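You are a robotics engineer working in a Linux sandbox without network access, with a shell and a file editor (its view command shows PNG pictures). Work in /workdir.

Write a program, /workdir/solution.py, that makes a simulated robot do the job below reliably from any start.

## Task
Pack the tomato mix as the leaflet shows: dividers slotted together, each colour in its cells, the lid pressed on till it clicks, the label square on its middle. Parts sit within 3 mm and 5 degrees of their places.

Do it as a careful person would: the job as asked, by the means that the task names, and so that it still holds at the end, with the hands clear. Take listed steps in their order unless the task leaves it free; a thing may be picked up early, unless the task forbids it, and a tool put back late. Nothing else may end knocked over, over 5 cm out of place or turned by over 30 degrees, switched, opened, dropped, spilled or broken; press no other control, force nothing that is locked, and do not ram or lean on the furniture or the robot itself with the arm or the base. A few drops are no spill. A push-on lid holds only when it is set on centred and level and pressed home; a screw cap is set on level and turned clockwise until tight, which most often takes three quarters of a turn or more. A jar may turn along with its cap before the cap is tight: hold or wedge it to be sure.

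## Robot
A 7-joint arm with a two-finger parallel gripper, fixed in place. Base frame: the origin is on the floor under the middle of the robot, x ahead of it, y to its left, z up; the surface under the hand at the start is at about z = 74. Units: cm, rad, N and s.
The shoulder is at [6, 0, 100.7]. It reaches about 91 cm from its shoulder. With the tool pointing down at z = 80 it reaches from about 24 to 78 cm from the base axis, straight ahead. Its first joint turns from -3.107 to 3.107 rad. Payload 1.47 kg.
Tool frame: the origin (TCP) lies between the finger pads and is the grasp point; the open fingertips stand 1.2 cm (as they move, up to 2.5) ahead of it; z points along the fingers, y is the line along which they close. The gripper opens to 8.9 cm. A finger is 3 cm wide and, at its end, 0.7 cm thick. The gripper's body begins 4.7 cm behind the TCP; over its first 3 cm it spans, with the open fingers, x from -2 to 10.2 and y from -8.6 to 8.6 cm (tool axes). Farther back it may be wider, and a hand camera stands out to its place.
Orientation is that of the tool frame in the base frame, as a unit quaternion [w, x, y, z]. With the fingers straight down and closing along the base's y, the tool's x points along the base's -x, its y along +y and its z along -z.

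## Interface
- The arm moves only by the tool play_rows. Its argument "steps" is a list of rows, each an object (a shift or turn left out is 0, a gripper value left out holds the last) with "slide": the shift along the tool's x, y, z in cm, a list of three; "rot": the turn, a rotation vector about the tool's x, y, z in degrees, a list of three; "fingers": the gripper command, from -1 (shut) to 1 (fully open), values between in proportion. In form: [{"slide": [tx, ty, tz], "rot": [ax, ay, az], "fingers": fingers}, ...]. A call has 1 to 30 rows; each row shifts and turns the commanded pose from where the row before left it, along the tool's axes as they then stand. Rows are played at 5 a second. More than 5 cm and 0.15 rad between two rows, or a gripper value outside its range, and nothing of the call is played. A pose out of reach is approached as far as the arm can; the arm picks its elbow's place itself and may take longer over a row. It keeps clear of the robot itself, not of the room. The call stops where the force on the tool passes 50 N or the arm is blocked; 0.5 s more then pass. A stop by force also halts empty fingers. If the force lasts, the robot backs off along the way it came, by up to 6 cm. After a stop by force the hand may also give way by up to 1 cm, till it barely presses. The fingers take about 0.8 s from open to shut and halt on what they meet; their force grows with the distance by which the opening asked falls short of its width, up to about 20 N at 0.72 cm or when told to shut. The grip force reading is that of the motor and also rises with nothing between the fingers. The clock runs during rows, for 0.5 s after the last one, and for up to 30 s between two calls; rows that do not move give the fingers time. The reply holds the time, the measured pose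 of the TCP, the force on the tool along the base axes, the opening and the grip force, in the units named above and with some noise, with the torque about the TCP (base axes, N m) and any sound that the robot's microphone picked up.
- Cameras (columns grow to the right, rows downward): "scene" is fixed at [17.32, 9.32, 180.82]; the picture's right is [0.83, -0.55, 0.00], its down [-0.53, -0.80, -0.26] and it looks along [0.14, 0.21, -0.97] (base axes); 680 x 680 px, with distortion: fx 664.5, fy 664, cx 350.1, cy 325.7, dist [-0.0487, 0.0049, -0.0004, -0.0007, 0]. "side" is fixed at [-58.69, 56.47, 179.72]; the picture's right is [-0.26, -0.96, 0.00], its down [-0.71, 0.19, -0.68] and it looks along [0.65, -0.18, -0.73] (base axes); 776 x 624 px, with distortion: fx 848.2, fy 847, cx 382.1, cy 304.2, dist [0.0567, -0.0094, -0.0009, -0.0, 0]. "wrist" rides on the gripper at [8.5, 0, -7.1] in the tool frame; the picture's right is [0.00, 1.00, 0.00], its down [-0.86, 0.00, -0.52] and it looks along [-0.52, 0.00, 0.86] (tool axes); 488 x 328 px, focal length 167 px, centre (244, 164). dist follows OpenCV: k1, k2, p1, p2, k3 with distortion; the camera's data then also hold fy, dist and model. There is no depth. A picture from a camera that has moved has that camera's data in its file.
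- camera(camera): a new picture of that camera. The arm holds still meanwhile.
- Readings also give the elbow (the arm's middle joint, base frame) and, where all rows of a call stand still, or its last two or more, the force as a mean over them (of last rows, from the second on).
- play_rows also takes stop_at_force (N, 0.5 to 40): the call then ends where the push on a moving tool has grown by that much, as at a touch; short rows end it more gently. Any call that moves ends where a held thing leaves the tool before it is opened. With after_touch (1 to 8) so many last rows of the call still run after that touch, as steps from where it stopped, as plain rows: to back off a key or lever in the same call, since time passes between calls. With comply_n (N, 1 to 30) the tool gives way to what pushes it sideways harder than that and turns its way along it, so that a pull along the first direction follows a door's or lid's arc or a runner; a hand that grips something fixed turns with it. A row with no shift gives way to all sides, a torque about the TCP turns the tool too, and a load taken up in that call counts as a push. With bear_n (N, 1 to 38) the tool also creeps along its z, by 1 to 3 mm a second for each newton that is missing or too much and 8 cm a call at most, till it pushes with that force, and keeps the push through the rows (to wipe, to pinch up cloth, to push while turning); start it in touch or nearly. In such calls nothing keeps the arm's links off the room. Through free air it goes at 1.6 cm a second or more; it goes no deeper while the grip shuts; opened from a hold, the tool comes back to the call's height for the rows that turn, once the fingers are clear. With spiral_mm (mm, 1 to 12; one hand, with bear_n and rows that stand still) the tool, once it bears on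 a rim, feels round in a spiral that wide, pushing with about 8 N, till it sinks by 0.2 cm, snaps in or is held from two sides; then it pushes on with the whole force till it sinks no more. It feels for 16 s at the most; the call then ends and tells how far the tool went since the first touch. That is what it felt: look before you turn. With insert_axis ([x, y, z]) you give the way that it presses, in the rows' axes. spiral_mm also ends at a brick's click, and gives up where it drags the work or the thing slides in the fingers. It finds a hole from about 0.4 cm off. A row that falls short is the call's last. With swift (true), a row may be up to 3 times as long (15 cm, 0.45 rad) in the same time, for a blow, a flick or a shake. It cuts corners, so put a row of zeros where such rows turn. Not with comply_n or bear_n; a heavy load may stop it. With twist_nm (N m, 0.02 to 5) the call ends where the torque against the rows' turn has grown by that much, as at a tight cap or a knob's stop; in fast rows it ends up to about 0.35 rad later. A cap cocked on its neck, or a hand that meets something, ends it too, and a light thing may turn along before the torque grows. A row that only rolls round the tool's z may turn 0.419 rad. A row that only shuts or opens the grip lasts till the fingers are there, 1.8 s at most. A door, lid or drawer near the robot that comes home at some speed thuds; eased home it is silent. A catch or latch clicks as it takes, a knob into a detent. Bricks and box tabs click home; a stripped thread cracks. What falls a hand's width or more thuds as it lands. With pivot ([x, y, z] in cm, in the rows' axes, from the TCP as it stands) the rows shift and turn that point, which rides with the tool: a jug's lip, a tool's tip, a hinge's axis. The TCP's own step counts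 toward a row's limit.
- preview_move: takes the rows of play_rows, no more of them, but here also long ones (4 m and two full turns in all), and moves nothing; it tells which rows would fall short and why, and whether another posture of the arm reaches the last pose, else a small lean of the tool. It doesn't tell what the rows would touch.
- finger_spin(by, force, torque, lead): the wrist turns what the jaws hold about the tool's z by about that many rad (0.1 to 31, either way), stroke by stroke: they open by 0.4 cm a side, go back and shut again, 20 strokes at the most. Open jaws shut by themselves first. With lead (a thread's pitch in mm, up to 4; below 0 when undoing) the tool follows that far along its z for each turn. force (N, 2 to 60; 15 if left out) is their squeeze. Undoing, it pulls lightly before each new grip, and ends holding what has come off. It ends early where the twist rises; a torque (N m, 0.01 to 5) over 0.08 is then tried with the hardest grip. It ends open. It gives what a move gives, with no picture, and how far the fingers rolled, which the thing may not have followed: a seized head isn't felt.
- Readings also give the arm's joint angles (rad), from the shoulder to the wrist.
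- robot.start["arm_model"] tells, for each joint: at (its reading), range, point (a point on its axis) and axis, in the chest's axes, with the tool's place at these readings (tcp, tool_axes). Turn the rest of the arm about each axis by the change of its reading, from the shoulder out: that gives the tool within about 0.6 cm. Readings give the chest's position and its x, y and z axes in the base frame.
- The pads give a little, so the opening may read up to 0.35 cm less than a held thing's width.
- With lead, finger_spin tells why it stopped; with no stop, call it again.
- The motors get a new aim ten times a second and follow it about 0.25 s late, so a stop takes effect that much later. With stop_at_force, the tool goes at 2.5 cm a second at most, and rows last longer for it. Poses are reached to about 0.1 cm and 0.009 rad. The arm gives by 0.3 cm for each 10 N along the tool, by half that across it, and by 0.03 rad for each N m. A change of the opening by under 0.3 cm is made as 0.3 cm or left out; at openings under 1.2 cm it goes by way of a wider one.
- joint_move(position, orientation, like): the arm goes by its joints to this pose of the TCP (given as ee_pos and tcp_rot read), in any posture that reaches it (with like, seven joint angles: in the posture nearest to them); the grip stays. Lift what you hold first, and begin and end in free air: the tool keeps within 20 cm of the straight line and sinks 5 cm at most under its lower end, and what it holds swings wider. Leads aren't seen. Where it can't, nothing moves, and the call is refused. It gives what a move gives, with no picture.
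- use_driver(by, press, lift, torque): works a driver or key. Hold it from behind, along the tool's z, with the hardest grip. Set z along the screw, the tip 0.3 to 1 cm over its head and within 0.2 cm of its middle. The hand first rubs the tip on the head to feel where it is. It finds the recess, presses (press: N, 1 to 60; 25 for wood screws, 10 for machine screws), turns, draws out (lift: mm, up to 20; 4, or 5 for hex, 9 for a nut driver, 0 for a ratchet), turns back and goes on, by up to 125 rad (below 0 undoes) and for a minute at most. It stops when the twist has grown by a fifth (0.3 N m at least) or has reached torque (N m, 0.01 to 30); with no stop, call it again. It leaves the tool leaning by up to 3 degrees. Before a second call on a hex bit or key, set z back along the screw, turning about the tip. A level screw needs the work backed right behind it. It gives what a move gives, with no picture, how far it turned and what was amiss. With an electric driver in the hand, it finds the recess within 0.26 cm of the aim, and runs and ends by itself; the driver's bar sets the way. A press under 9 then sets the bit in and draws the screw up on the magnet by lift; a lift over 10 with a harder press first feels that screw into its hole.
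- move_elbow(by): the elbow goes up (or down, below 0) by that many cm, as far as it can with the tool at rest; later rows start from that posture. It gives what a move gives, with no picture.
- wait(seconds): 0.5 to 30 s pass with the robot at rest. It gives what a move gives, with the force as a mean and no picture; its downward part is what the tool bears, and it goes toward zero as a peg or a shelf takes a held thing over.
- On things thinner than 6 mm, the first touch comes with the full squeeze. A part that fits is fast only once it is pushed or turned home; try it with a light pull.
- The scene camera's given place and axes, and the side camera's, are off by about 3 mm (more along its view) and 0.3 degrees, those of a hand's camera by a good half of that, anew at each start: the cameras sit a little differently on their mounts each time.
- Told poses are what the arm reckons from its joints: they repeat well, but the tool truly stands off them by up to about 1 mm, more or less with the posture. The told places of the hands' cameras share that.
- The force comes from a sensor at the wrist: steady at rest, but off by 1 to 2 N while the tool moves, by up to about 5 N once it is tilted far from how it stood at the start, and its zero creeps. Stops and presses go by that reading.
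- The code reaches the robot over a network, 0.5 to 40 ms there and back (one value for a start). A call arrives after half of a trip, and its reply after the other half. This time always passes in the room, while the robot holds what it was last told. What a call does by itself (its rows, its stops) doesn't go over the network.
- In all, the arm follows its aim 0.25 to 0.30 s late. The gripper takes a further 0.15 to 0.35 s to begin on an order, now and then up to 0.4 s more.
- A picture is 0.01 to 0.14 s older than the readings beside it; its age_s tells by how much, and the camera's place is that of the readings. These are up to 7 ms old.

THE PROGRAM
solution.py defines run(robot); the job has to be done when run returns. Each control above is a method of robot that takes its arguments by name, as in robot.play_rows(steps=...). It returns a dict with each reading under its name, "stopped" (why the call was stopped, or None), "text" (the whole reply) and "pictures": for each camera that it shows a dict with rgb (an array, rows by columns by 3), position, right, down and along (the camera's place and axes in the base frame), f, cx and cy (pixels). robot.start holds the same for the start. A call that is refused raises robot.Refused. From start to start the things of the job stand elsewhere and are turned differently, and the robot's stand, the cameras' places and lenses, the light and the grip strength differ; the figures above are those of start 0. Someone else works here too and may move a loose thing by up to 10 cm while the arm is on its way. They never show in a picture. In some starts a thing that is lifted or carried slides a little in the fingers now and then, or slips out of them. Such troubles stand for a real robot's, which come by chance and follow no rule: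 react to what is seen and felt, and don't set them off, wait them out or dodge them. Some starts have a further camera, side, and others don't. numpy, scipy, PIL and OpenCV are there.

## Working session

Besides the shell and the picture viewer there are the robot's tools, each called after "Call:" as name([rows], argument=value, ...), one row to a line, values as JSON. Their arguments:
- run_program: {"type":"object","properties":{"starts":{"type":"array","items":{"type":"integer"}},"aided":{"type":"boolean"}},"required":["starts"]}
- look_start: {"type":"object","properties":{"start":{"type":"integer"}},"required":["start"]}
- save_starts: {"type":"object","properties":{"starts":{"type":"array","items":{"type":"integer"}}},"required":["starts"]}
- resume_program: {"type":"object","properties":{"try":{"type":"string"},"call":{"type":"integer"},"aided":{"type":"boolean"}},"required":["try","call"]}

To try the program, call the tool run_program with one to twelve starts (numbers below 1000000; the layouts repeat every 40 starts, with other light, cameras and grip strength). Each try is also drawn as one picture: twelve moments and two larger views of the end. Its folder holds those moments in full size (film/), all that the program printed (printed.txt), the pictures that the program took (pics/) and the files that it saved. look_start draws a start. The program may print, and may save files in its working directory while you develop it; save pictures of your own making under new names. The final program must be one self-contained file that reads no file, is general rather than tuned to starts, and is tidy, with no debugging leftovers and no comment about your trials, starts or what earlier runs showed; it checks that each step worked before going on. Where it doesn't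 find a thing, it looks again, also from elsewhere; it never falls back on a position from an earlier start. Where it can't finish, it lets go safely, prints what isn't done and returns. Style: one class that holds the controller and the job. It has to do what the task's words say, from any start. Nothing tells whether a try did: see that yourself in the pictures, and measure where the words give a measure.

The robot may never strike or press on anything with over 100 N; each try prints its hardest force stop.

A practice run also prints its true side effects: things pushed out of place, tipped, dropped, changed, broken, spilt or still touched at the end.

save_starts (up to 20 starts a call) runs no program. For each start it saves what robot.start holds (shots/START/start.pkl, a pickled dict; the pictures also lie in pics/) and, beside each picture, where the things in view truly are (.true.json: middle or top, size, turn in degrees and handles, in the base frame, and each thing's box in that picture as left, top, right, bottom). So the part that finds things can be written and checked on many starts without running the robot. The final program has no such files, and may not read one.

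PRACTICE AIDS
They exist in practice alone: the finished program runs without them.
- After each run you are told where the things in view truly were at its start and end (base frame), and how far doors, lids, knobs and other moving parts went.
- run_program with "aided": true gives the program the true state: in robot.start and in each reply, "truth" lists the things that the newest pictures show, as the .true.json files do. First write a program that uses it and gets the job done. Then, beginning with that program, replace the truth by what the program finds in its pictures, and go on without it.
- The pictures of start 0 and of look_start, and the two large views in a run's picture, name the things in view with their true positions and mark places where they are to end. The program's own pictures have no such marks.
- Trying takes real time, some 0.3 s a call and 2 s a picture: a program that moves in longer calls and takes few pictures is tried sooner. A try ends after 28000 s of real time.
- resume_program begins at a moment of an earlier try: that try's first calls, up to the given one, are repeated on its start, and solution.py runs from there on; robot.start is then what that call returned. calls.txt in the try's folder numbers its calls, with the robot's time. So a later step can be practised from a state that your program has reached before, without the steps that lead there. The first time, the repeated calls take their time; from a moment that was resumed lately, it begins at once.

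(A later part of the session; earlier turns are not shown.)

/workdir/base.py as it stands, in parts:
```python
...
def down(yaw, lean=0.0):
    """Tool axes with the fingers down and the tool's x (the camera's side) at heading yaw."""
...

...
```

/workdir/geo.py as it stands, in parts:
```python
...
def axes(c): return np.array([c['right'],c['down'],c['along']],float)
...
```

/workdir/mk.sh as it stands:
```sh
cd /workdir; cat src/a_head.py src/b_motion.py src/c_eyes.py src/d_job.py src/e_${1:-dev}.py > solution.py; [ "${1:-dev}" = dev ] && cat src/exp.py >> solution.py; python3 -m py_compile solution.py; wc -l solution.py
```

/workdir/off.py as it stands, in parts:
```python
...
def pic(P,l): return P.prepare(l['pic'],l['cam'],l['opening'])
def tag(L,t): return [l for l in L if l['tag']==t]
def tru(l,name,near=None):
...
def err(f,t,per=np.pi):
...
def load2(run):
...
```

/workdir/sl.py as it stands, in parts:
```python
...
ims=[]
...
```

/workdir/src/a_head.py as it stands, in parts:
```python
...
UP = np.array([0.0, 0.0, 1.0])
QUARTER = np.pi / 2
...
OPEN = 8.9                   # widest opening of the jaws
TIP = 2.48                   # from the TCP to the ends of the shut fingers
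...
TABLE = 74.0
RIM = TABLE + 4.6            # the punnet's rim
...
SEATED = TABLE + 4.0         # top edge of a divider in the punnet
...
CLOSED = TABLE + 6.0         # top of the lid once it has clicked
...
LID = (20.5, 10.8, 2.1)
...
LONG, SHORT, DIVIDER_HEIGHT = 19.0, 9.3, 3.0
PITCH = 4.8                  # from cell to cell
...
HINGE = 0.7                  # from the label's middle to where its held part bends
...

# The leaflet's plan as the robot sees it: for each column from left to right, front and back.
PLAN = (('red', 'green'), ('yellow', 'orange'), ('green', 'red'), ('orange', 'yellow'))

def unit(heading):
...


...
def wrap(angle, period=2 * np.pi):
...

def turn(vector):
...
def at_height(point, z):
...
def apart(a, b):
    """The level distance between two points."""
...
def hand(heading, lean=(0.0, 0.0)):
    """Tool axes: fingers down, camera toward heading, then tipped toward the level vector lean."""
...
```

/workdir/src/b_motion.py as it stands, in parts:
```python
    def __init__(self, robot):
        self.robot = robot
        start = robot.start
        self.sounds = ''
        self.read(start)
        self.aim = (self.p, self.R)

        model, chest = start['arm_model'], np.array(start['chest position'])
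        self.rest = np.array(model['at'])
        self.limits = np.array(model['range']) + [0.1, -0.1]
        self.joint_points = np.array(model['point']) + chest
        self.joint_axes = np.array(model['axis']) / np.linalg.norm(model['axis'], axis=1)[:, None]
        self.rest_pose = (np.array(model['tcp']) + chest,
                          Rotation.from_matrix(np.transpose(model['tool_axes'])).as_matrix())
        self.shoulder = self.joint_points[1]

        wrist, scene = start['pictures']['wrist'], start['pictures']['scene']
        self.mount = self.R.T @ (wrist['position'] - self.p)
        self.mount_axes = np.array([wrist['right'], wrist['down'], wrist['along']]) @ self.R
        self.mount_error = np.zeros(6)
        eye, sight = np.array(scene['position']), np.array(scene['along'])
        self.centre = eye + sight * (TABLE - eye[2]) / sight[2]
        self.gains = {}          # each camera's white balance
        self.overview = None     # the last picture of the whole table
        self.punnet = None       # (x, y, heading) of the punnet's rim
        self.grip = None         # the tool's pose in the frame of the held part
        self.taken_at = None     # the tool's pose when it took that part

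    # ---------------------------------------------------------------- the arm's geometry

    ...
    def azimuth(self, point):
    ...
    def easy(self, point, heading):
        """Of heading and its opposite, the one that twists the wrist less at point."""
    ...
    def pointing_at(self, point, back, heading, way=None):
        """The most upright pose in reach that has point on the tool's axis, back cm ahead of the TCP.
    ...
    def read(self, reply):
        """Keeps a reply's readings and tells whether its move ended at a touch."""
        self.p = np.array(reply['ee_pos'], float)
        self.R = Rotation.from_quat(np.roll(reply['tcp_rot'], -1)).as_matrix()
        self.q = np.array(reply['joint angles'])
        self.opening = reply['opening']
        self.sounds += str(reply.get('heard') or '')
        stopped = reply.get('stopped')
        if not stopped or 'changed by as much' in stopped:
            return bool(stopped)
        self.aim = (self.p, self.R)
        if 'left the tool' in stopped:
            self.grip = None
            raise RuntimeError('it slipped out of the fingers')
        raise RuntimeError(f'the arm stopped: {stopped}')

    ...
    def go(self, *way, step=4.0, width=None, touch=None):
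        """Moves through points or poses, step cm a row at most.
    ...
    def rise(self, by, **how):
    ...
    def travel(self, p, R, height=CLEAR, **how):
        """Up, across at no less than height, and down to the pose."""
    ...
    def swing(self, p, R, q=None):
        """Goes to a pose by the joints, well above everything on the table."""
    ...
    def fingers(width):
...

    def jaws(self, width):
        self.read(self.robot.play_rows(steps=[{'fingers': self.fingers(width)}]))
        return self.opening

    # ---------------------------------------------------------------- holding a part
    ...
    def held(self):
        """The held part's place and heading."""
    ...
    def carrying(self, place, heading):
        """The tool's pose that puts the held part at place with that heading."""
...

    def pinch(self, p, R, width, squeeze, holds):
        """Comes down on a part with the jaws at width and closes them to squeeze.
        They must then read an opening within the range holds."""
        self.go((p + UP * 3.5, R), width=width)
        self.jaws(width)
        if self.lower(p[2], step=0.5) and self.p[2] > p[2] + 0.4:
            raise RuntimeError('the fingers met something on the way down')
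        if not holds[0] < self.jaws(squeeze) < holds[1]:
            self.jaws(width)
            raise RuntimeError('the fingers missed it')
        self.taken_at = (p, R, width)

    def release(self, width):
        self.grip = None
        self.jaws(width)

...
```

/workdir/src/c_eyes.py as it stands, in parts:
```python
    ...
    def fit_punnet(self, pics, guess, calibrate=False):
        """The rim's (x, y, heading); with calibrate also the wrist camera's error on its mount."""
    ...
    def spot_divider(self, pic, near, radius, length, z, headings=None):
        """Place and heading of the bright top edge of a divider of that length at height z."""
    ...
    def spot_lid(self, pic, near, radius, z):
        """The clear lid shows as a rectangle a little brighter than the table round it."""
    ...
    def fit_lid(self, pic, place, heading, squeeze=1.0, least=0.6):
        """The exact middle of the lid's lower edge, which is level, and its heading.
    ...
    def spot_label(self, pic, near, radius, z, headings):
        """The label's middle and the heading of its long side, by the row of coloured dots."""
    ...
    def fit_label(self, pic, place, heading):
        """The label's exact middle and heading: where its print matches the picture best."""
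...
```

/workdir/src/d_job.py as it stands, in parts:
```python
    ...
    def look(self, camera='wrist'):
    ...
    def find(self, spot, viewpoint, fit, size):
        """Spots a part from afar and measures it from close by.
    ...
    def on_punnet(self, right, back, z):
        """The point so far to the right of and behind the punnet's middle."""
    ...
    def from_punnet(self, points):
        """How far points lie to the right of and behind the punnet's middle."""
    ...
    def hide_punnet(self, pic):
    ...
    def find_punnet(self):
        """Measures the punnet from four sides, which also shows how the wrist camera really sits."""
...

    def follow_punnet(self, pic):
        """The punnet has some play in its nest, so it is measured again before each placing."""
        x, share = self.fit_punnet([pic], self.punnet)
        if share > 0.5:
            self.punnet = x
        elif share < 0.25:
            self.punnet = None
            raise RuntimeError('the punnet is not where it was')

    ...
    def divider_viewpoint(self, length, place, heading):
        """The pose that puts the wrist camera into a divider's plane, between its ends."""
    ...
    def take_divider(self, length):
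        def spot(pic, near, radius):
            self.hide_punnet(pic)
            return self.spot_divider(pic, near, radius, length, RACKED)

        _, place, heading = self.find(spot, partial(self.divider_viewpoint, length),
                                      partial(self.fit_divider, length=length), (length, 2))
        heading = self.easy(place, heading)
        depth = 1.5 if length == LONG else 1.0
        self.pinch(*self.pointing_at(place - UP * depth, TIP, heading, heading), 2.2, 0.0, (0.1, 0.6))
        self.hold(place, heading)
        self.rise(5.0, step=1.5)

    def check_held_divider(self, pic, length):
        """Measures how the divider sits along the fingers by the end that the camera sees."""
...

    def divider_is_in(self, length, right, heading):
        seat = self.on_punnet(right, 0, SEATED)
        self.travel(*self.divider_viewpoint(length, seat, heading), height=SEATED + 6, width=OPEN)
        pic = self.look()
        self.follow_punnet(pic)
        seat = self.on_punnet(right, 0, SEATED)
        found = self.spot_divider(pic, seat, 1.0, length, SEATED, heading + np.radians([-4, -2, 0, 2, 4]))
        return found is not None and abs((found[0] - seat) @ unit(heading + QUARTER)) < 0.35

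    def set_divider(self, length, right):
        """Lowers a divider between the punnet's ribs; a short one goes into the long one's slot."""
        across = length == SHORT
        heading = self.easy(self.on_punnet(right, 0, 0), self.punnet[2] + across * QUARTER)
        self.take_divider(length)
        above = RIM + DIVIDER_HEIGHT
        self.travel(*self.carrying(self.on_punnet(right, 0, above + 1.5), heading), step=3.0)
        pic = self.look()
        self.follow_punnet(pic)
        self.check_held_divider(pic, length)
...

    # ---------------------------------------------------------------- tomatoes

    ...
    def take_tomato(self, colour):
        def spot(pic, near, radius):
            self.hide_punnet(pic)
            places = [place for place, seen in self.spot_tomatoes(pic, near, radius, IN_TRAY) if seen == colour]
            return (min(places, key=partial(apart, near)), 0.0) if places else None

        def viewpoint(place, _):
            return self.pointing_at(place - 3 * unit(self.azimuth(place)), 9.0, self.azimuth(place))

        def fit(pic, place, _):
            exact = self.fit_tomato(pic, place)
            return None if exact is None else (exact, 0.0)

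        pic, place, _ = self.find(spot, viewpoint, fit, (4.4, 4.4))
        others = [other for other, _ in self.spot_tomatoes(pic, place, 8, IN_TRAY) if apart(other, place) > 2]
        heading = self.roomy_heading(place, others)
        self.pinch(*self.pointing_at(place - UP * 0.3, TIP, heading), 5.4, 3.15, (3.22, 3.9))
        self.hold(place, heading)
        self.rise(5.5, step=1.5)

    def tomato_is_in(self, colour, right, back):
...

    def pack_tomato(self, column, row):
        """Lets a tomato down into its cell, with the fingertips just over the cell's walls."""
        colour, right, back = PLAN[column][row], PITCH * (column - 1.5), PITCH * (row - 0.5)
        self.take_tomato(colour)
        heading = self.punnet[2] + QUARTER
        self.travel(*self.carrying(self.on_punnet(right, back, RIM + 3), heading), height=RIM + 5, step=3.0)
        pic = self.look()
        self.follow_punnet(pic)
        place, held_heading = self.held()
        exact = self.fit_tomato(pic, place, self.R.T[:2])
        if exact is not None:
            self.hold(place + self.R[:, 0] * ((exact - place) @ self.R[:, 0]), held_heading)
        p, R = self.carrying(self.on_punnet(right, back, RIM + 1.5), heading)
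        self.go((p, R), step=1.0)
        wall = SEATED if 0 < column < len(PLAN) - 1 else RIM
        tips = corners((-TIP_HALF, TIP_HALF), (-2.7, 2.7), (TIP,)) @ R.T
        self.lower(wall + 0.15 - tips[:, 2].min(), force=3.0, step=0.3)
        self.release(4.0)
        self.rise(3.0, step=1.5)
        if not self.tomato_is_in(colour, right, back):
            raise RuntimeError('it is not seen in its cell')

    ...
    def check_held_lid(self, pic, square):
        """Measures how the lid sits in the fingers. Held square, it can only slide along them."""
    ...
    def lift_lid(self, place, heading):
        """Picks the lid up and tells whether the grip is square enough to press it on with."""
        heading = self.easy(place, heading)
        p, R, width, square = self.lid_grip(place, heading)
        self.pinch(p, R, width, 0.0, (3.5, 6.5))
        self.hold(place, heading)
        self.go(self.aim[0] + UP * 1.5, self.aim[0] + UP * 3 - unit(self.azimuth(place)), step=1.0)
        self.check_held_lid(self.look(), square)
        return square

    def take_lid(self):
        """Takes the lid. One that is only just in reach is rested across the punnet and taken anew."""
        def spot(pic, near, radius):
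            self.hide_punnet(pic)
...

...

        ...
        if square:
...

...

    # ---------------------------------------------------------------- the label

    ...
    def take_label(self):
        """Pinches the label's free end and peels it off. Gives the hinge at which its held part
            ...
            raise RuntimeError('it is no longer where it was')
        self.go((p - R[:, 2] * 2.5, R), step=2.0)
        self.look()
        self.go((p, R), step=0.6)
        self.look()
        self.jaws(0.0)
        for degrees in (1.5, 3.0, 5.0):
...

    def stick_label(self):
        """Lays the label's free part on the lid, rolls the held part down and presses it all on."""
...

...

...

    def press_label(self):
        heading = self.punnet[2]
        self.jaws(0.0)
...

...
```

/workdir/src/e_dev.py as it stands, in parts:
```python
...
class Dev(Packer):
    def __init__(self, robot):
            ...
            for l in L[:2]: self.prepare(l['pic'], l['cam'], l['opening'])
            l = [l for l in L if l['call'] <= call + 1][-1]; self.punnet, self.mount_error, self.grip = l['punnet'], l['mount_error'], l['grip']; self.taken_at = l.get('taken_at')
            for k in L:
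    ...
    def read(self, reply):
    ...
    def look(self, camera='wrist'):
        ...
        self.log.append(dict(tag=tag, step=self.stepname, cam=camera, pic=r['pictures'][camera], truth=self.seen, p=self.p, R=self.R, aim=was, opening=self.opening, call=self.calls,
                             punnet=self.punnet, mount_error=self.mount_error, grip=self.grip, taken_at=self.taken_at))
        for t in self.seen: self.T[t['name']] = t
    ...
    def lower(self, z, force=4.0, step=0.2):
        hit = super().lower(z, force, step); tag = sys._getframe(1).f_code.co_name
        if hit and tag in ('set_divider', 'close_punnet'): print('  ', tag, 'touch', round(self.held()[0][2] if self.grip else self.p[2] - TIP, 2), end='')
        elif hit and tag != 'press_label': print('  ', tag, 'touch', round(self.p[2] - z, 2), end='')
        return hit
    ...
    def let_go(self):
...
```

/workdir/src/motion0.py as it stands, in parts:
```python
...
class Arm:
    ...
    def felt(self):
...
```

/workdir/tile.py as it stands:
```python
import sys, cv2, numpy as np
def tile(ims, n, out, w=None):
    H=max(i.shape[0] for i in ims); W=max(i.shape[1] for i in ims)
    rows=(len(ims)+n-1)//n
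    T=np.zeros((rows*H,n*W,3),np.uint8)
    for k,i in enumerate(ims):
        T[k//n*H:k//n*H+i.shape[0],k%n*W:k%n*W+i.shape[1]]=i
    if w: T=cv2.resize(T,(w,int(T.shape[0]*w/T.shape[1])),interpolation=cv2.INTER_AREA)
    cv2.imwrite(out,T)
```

View /workdir/v/a.png

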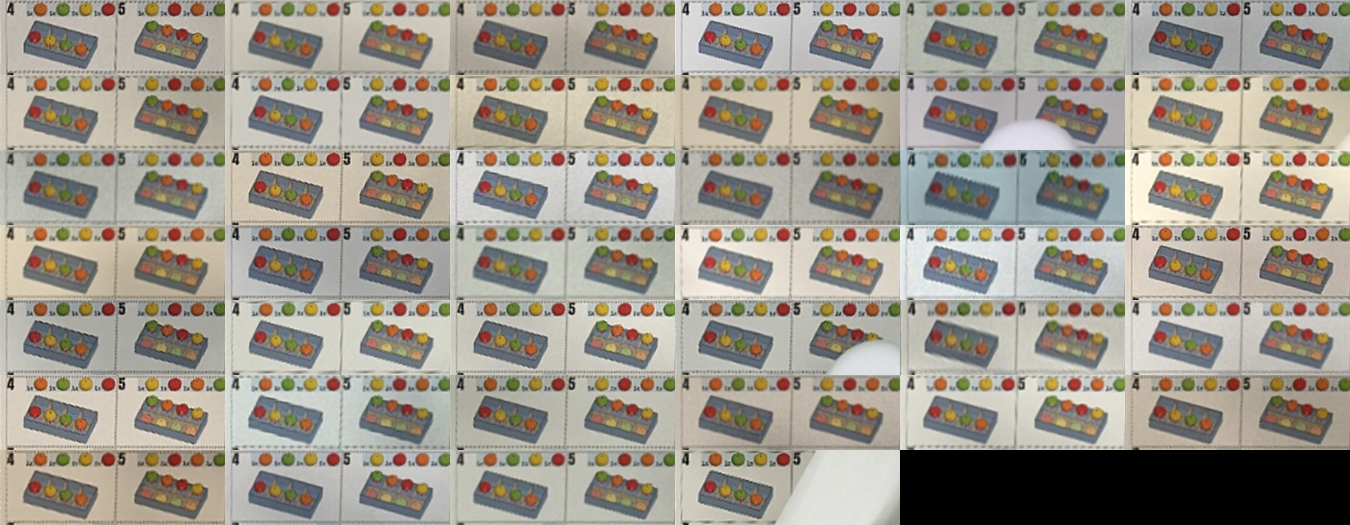

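```bash
cd /workdir; cat > t12.py <<'E'
from off import *
for run in sys.argv[1:]:
    P,L=load2(run); print(run)
    for i,l in enumerate(L):
        if l['tag'] in('press_label',) or (l['tag']=='stick_label' and l['opening']>8) or l['tag']=='close_punnet' or l is tag(L,'tomato_is_in')[-1]:
            p=pic(P,l); t=tru(l,'cell punnet'); x,sh=P.fit_punnet([p],l['punnet'])
            s='%s %s before %s fit %s %.2f'%(i,l['tag'],err((l['punnet'],l['punnet'][2]),t),err((x,x[2]),t),sh)
            if l['tag']=='press_label':
                f=P.spot_label(p,at_height(x,CLOSED),4,CLOSED,x[2]+np.radians(np.arange(-14,15,7))); f=P.fit_label(p,*f); s+=' label '+err(f,tru(l,'tomato label'))+' true label-lid '+err(tru(l,'tomato label'),tru(l,'domed lid'))+str(tru(l,'tomato label')[0][2])
            print('  ',s)
E
python3 t12.py 025_start3 025_start8 024_start5; python3 sl.py 025_start3 1.3 3 47 48 49 50 51 52 53 54 46
```

```text
025_start3
   42 tomato_is_in before (-0.08 -0.10 0.1) fit (-0.03 -0.02 -0.1) 1.00
   45 close_punnet before (-0.08 -0.10 0.1) fit (-0.02 -0.08 -0.1) 0.80
   46 stick_label before (0.18 -0.08 -0.1) fit (0.10 -0.13 -0.1) 0.42
   54 press_label before (0.08 0.02 -0.1) fit (0.00 -0.12 -0.2) 0.71 label (0.06 -0.02 -0.1) true label-lid (0.00 0.00 0.0)80.0
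025_start8
   52 tomato_is_in before (0.11 -0.02 -0.2) fit (0.16 0.04 -0.2) 0.97
   57 close_punnet before (0.11 -0.02 -0.2) fit (0.11 -0.05 -0.1) 0.81
   58 stick_label before (0.03 0.03 -0.1) fit (0.04 -0.02 -0.2) 0.88
   66 press_label before (0.04 -0.02 -0.2) fit (0.12 -0.12 -0.3) 0.87 label (0.07 0.11 0.6) true label-lid (0.07 -0.07 0.0)80.0
024_start5
   43 tomato_is_in before (-0.07 -0.04 -0.1) fit (-0.03 0.05 0.0) 0.99
   46 close_punnet before (-0.07 -0.04 -0.1) fit (-0.03 0.08 -0.1) 0.74
   47 stick_label before (-0.03 0.08 -0.1) fit (-0.01 -0.09 0.0) 0.87
   55 press_label before (-0.01 -0.09 0.0) fit (0.01 -0.01 0.3) 0.96 label (-0.07 0.15 0.2) true label-lid (-0.07 0.07 0.0)80.0
```

View /workdir/v/a.png

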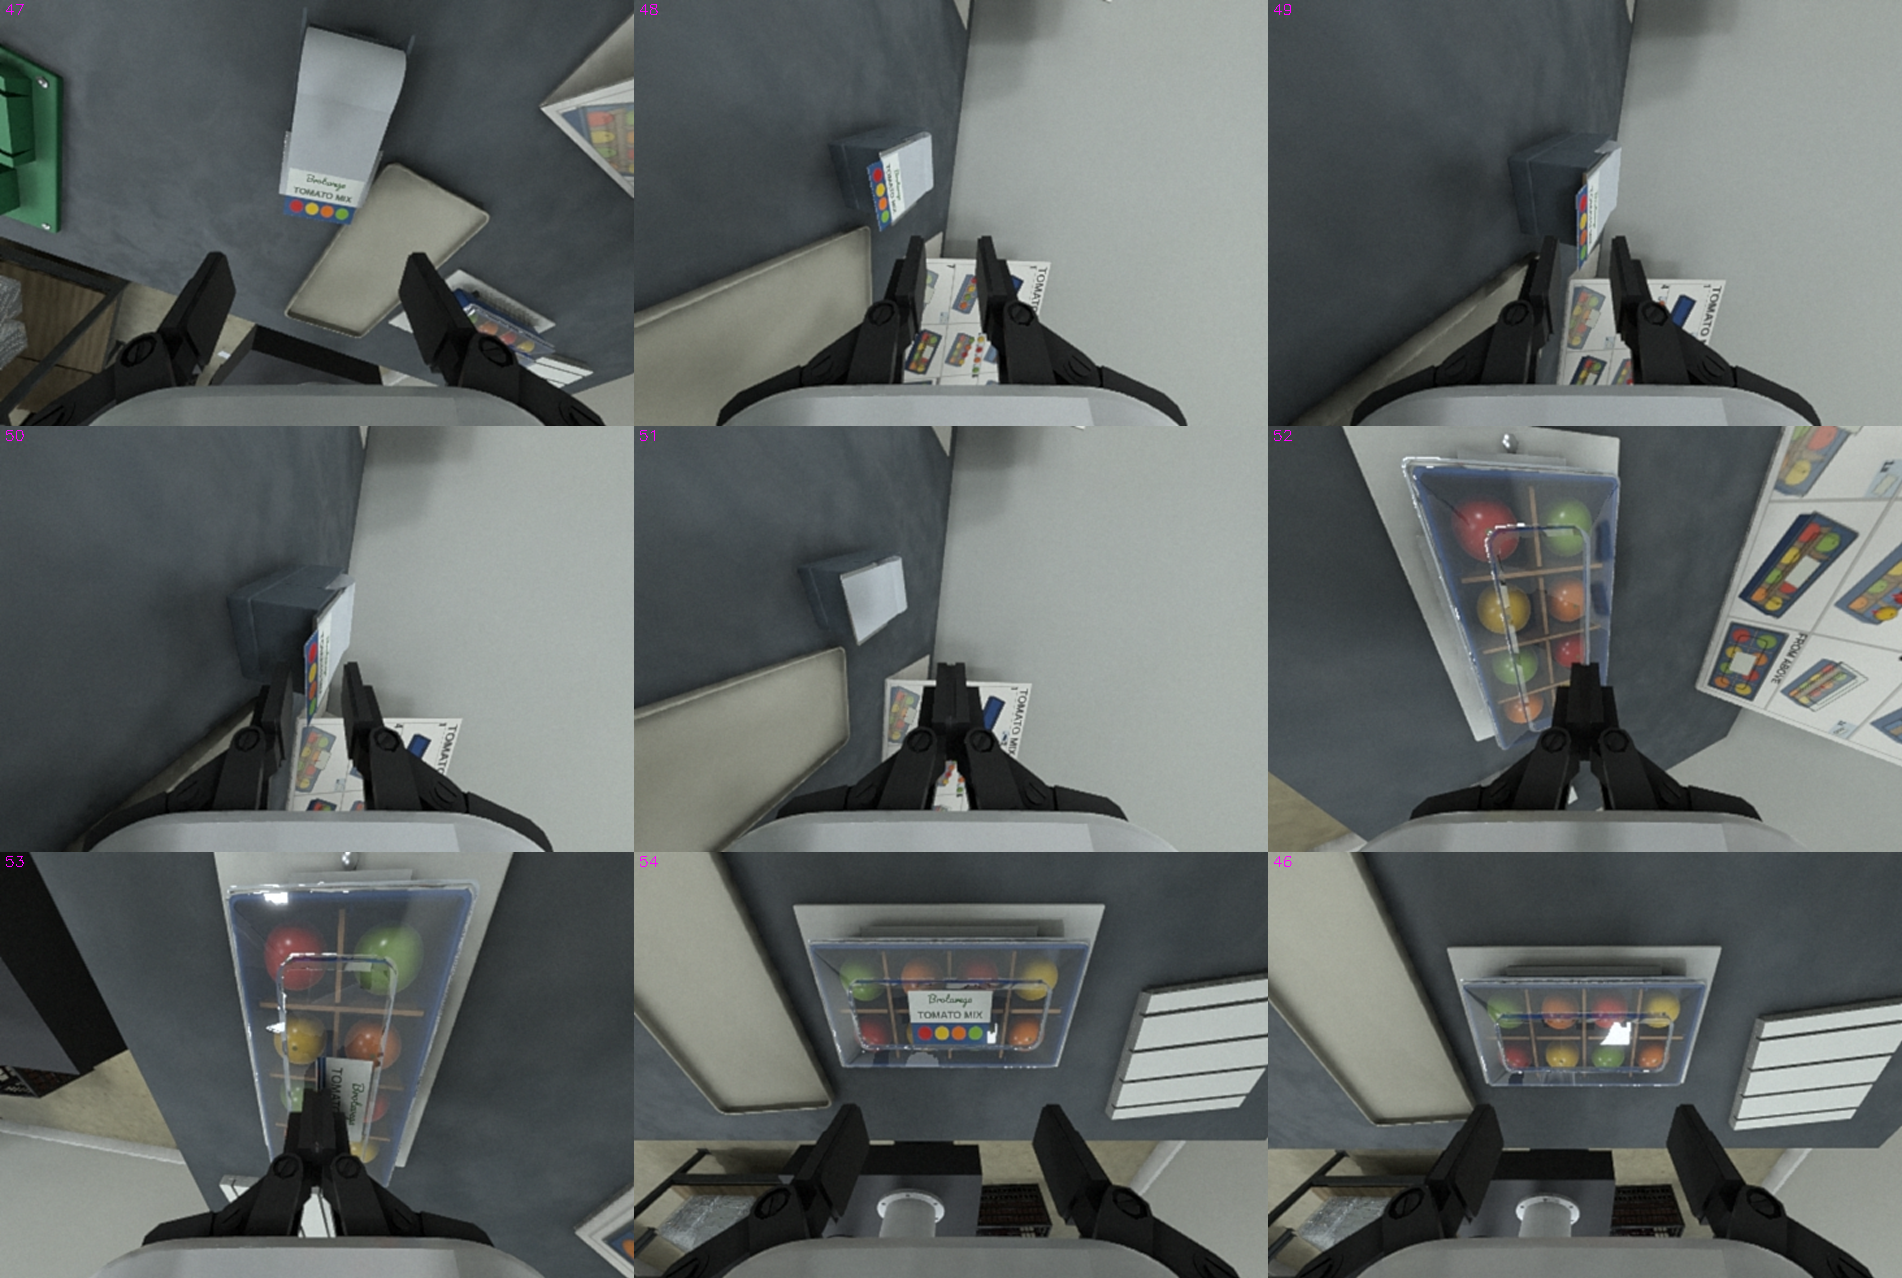

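```bash
cd /workdir; cp -r src src_bak1; python3 - <<'E'
import re
def sub(f,a,b,n=1):
    s=open(f).read(); assert s.count(a)>=1,(f,a); assert n is None or s.count(a)==n,(f,a,s.count(a)); open(f,'w').write(s.replace(a,b))
A,B,D='src/a_head.py','src/b_motion.py','src/d_job.py'
sub(A,"""# The leaflet's plan as the robot sees it: for each column from left to right, front and back.
PLAN = (('red', 'green'), ('yellow', 'orange'), ('green', 'red'), ('orange', 'yellow'))""",
"""# The leaflet's plan as the robot sees it: the front row and the back row, from left to right.
PLAN = (('red', 'yellow', 'green', 'orange'), ('green', 'orange', 'red', 'yellow'))""")
sub(B,"        self.opening = reply['opening']\n","        self.opening, self.squeeze = reply['opening'], reply['gripper_force']\n")
sub(B,"""    def jaws(self, width):
        self.read(self.robot.play_rows(steps=[{'fingers': self.fingers(width)}]))
        return self.opening
""","""    def jaws(self, *widths):
        self.read(self.robot.play_rows(steps=[{'fingers': self.fingers(width)} for width in widths]))
""")
s=open(B).read(); a=s.index("    def pinch("); b=s.index("    def release(")
s=s[:a]+'''    def pinch(self, p, R, width, closings, holds):
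        """Comes down on a part with the jaws at width and tries the closings till it is felt.
        The opening must then lie within the range holds."""
        self.go((p + UP * 3.5, R), width=width)
        self.jaws(width)
        if self.lower(p[2], step=0.5) and self.p[2] > p[2] + 0.4:
            raise RuntimeError('the fingers met something on the way down')
        for closing in closings:
            self.jaws(max(self.opening, closing + 0.6), closing)
            if self.squeeze > 2.0 and holds[0] < self.opening < holds[1]:
                self.taken_at = (p, R, width)
                return
        self.jaws(width)
        raise RuntimeError('the fingers missed it')

'''+s[b:]
open(B,'w').write(s)
sub(B,"        self.taken_at = None     # the tool's pose when it took that part\n","        self.taken_at = None     # the tool's pose when it took that part\n        self.lid_rest = None     # the lid's place and heading while it rests loose on the punnet\n")
sub(D,"2.2, 0.0, (0.1, 0.6))","2.2, [0.0], (0.1, 0.6))")
sub(D,"5.4, 3.15, (3.22, 3.9))","5.4, [3.42, 3.3, 3.18, 3.06], (3.1, 3.9))")
sub(D,"self.pinch(p, R, width, 0.0, (3.5, 6.5))","self.pinch(p, R, width, [4.65, 4.4], (4.5, 6.5))")
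sub(D,"""    def follow_punnet(self, pic):
        \"\"\"The punnet has some play in its nest, so it is measured again before each placing.\"\"\"
        x, share = self.fit_punnet([pic], self.punnet)""","""    def follow_punnet(self, *pics):
        \"\"\"The punnet has some play in its nest, so it is measured again before each placing.\"\"\"
        x, share = self.fit_punnet(pics, self.punnet)""")
s=open(D).read()
# dividers
a=s.index("    def divider_is_in("); b=s.index("    # ---------------------------------------------------------------- tomatoes")
s=s[:a]+'''    def slot_heading(self, length):
        return self.easy(self.on_punnet(0, 0, 0), self.punnet[2] + QUARTER * (length == SHORT))

    def divider_is_in(self, length, right):
        heading, seat = self.slot_heading(length), self.on_punnet(right, 0, SEATED)
        self.travel(*self.divider_viewpoint(length, seat, heading), height=SEATED + 6, width=OPEN)
        pic = self.look()
        self.follow_punnet(pic)
        seat = self.on_punnet(right, 0, SEATED)
        found = self.spot_divider(pic, seat, 1.0, length, SEATED, heading + np.radians([-4, -2, 0, 2, 4]))
        return found is not None and abs((found[0] - seat) @ unit(heading + QUARTER)) < 0.35

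    def insert_divider(self, length, right):
        """Lowers the held divider between the punnet's ribs, feeling for them if it meets an edge."""
        heading, above = self.slot_heading(length), RIM + DIVIDER_HEIGHT
        self.travel(*self.carrying(self.on_punnet(right, 0, above + 1.5), heading), step=3.0)
        pic = self.look()
        self.follow_punnet(pic)
        self.check_held_divider(pic, length)
        heading += wrap(self.punnet[2] - heading, QUARTER)
        lowest = SEATED + 1.0 * (length == SHORT)
        for along, aside in ((0, 0), (-0.15, 0), (0.15, 0), (0, 0.15), (0, -0.15), (-0.35, 0), (0.35, 0)):
            top = self.on_punnet(right, 0, above + 0.4) + along * unit(heading) + aside * unit(heading + QUARTER)
            self.go(self.carrying(top, heading), step=1.0)
            self.lower(self.carrying(at_height(top, lowest - 0.5), heading)[0][2])
            if self.held()[0][2] < lowest + 0.3:
                self.release(1.4)
                self.rise(2.2, step=1.0)
                return
            self.go(self.carrying(top, heading), step=1.0)
        raise RuntimeError('it does not go in')

    def set_divider(self, length, right, again):
        """Puts a divider in. A short one is then pressed down into the long one's slot."""
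        if not (again and self.divider_is_in(length, right)):
            self.take_divider(length)
            self.insert_divider(length, right)
        if length == SHORT:
            self.go((self.on_punnet(right, 0, SEATED + 1.6 + TIP), hand(self.slot_heading(length))), width=0.0)
            self.jaws(0.0)
            self.lower(SEATED + TIP - 0.5, step=0.3)
            if self.p[2] > SEATED + TIP + 0.3:
                raise RuntimeError('it stands too high')
            self.rise(2.0)
        if not self.divider_is_in(length, right):
            raise RuntimeError('it is not seen in its place')

'''+s[b:]
s=s.replace('''    def pack_tomato(self, column, row):
        """Lets a tomato down into its cell, with the fingertips just over the cell's walls."""
        colour, right, back = PLAN[column][row], PITCH * (column - 1.5), PITCH * (row - 0.5)
''','''    def pack_tomato(self, row, column, again):
        """Lets a tomato down into its cell, with the fingertips just over the cell's walls."""
        colour, right, back = PLAN[row][column], PITCH * (column - 1.5), PITCH * (row - 0.5)
        if again and self.tomato_is_in(colour, right, back):
            return
''').replace("0 < column < len(PLAN) - 1","0 < column < len(PLAN[row]) - 1")
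a=s.index("    def take_lid("); b=s.index("    # ---------------------------------------------------------------- the label")
s=s[:a]+'''    def rest_lid(self):
        """Lays the held lid across the punnet, from where it can be taken square."""
        heading = self.easy(self.on_punnet(0, 0, 0), self.punnet[2] + QUARTER)
        self.go(self.carrying(self.on_punnet(0, 0, RIM + 2), heading), step=3.0)
        self.lower(self.aim[0][2] - 3, force=2.5, step=0.3)
        self.lid_rest = (self.on_punnet(0, 0, RIM), heading)
        self.release(OPEN)

    def take_lid(self):
        """Takes the lid. One that is only just in reach is rested across the punnet and taken anew."""
        def spot(pic, near, radius):
            self.hide_punnet(pic)
            return self.spot_lid(pic, near, radius, TABLE)

        def viewpoint(place, heading):
            near = apart(place, self.shoulder) < 68
            return self.pointing_at(place, 18.0, self.easy(place, heading) if near else self.azimuth(place))

        if self.lid_rest is None:
            square = self.lift_lid(*self.find(spot, viewpoint, self.fit_lid, (LID[0] + 3, LID[1] + 3))[1:])
            place, heading = self.held()
            right, back = self.from_punnet(place)
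            self.go(self.carrying(at_height(place, RIM + 2.2) - 2 * unit(self.azimuth(place)), heading),
                    self.carrying(self.on_punnet(0.8 * right, 0.35 * back, RIM + 2.2), heading), step=3.0)
            if square:
                return
            self.rest_lid()
        place, heading = self.lid_rest
        self.travel(at_height(place, RIM + 13), hand(heading), width=OPEN)
        pic = self.look()
        found = self.spot_lid(pic, place, 6, RIM)
        found = self.fit_lid(pic, *(found or self.lid_rest))
        if found is None:
            self.lid_rest = None
            raise RuntimeError('it is not seen on the punnet')
        self.lift_lid(*found)

    def close_punnet(self, _):
        """Lowers the lid where its wall goes down deepest over the rim, then presses till it clicks."""
        self.take_lid()
        heading = self.easy(self.on_punnet(0, 0, 0), self.punnet[2])
        self.go(self.carrying(self.on_punnet(0, 0, RIM + 2), heading), step=3.0)
        pic = self.look()
        self.follow_punnet(pic)
        self.check_held_lid(pic, True)
        heading += wrap(self.punnet[2] - heading, np.pi)

        def feel(right, back):
            self.go(at_height(self.aim[0], self.aim[0][2] + RIM + 0.5 - self.held()[0][2]),
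                    self.carrying(self.on_punnet(right, back, RIM + 0.5), heading), step=1.0)
            self.lower(self.aim[0][2] - 2, force=3.0)
            return self.held()[0][2]

        self.sounds, heights = '', {}
        for offset in ((0, 0), (0.25, 0), (-0.25, 0), (0, 0.2), (0, -0.2), (0.5, 0), (-0.5, 0)):
            heights[offset] = feel(*offset)
            if heights[offset] < RIM - 0.3:
                break
        else:
            feel(*min(heights, key=heights.get))
        self.go(self.aim[0] - UP * 2, step=0.1, touch=22)
        if 'snap' not in self.sounds:
            self.rise(2.5, step=1.0)
            self.rest_lid()
            raise RuntimeError('it does not click')
        self.release(6.8)
        self.rise(6.0)

'''+s[b:]
s=s.replace('''        self.go((p - R[:, 2] * 2.5, R), step=2.0)
        self.look()
        self.go((p, R), step=0.6)
        self.look()
''','''        self.go((p - R[:, 2] * 2.5, R), step=2.0)
        self.go((p, R), step=0.6)
''')
a=s.index("    def stick_label(")
s=s[:a]+'''    def lay_label(self, hinge, axes):
        """Lays the label's free part on the lid, rolls the held part down and slips the fingers off it."""
        def pose(back, height, pitch, width=0.0):
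            R = turn(UP * self.punnet[2]) @ turn([-np.radians(pitch), 0, 0]) @ axes.T
            return self.on_punnet(0, back - HINGE, CLOSED + height) - R @ hinge + R[:, 1] * width / 2, R

        self.swing(*pose(0, 14, 65))
        self.go(pose(1.6, 3, 65))
        self.go(pose(0.65, 1.8, 65), pose(0.1, 0.8, 70), pose(0, 0.2, 90), pose(0, 0.2, 100), step=0.6)
        for width in (0.6, 1.2, 1.8):
            self.go(pose(0, 0.2, 100, width), width=width)
        self.go(pose(0, -0.25, 100, 1.8), step=0.15)
        self.go(pose(0, 0.2, 100, 1.8), pose(-1.6, 0.2, 100, 1.8), step=0.3)
        self.rise(3.0, step=1.0)

    def label_on_lid(self):
        """The label's place and heading on the lid, or None."""
        self.travel(self.on_punnet(0, -3, CLOSED + 9), hand(self.punnet[2] + QUARTER), width=OPEN)
        pic = self.look()
        found = self.spot_label(pic, self.on_punnet(0, 0, CLOSED), 4, CLOSED,
                                self.punnet[2] + np.radians(np.arange(-28, 29, 7)))
        return found and self.fit_label(pic, *found)

    def stick_label(self, again):
        """Measures the shut punnet from both ends, lays the label on and presses it down."""
        if not (again and self.label_on_lid()):
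            pics = []
            for twist in (0, np.pi):
                self.travel(self.on_punnet(0, 0, CLOSED + 10), hand(self.punnet[2] + twist), width=OPEN)
                pics.append(self.look())
            self.follow_punnet(*pics)
            self.lay_label(*self.take_label())
        self.jaws(0.0)
        for back in (1.4, 0.0, -1.4):
            self.go((self.on_punnet(0, back, CLOSED + TIP + 0.8), hand(self.punnet[2])), step=2.0)
            self.lower(CLOSED + TIP - 0.8, force=5.0)
            self.rise(0.8)
        found = self.label_on_lid()
        if found is None:
            raise RuntimeError('it is not seen on the lid')
        if apart(found[0], self.punnet) > 0.35 or abs(found[1] - self.punnet[2]) > np.radians(5):
            raise RuntimeError('it is not square on the middle of the lid')

    # ---------------------------------------------------------------- the job

    def attempt(self, name, step):
        """Runs a step till it works, with a fresh look at the table after each mishap."""
        for k in range(4):
            try:
                if self.punnet is None:
                    self.find_punnet()
                step(k > 0)
                return True
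            except (RuntimeError, self.robot.Refused) as mishap:
                print(f'{name}: {mishap}')
            self.overview = None
            try:
                self.let_go()
            except (RuntimeError, self.robot.Refused) as mishap:
                print(f'letting go: {mishap}')
        return False

    def run(self):
        steps = [('long divider', partial(self.set_divider, LONG, 0.0))]
        steps += [(f'short divider {k + 1}', partial(self.set_divider, SHORT, PITCH * (k - 1))) for k in range(3)]
        steps += [(f'{colour} tomato in row {row + 1}', partial(self.pack_tomato, row, column))
                  for row, colours in enumerate(PLAN) for column, colour in enumerate(colours)]
        steps += [('lid', self.close_punnet), ('label', self.stick_label)]
        for k, (name, step) in enumerate(steps):
            if not self.attempt(name, step):
                print('Not done:', ', '.join(name for name, _ in steps[k:]))
                return
        print('The tomato mix is packed.')
'''
open(D,'w').write(s)
V='src/e_dev.py'
sub(V,"tag in ('set_divider', 'close_punnet'): print('  ', tag, 'touch', round(self.held()[0][2] if self.grip else self.p[2] - TIP, 2), end='')","tag in ('set_divider', 'insert_divider', 'feel'): print(' T%.2f' % (self.held()[0][2] if self.grip else self.p[2] - TIP), end='')")
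sub(V,"tag != 'press_label'","tag != 'stick_label'")
sub(V,"""    def set_divider(self, length, right):
        super().set_divider(length, right);""","""    def set_divider(self, length, right, again):
        super().set_divider(length, right, again);""")
sub(V,"""    def pack_tomato(self, column, row):
        super().pack_tomato(column, row);""","""    def pinch(self, p, R, width, closings, holds):
        super().pinch(p, R, width, closings, holds)
        if closings[0]: print(' %.1fN' % self.squeeze, end='')
    def pack_tomato(self, row, column, again):
        super().pack_tomato(row, column, again);""")
sub(V,"""    def press_label(self):
        super().press_label(); print(""","""    def label_on_lid(self):
        f = super().label_on_lid(); print(' seen', f and self.from_punnet(f[0]).round(2), end=''); self.pl(); return f
    def pl(self):
        print(""")
sub(V,"punnet=self.punnet, mount_error","lid_rest=self.lid_rest, punnet=self.punnet, mount_error")
sub(V,"self.taken_at = l.get('taken_at')","self.taken_at = l.get('taken_at'); self.lid_rest = l.get('lid_rest')")
E
sh mk.sh
```

```text
1267 solution.py
```

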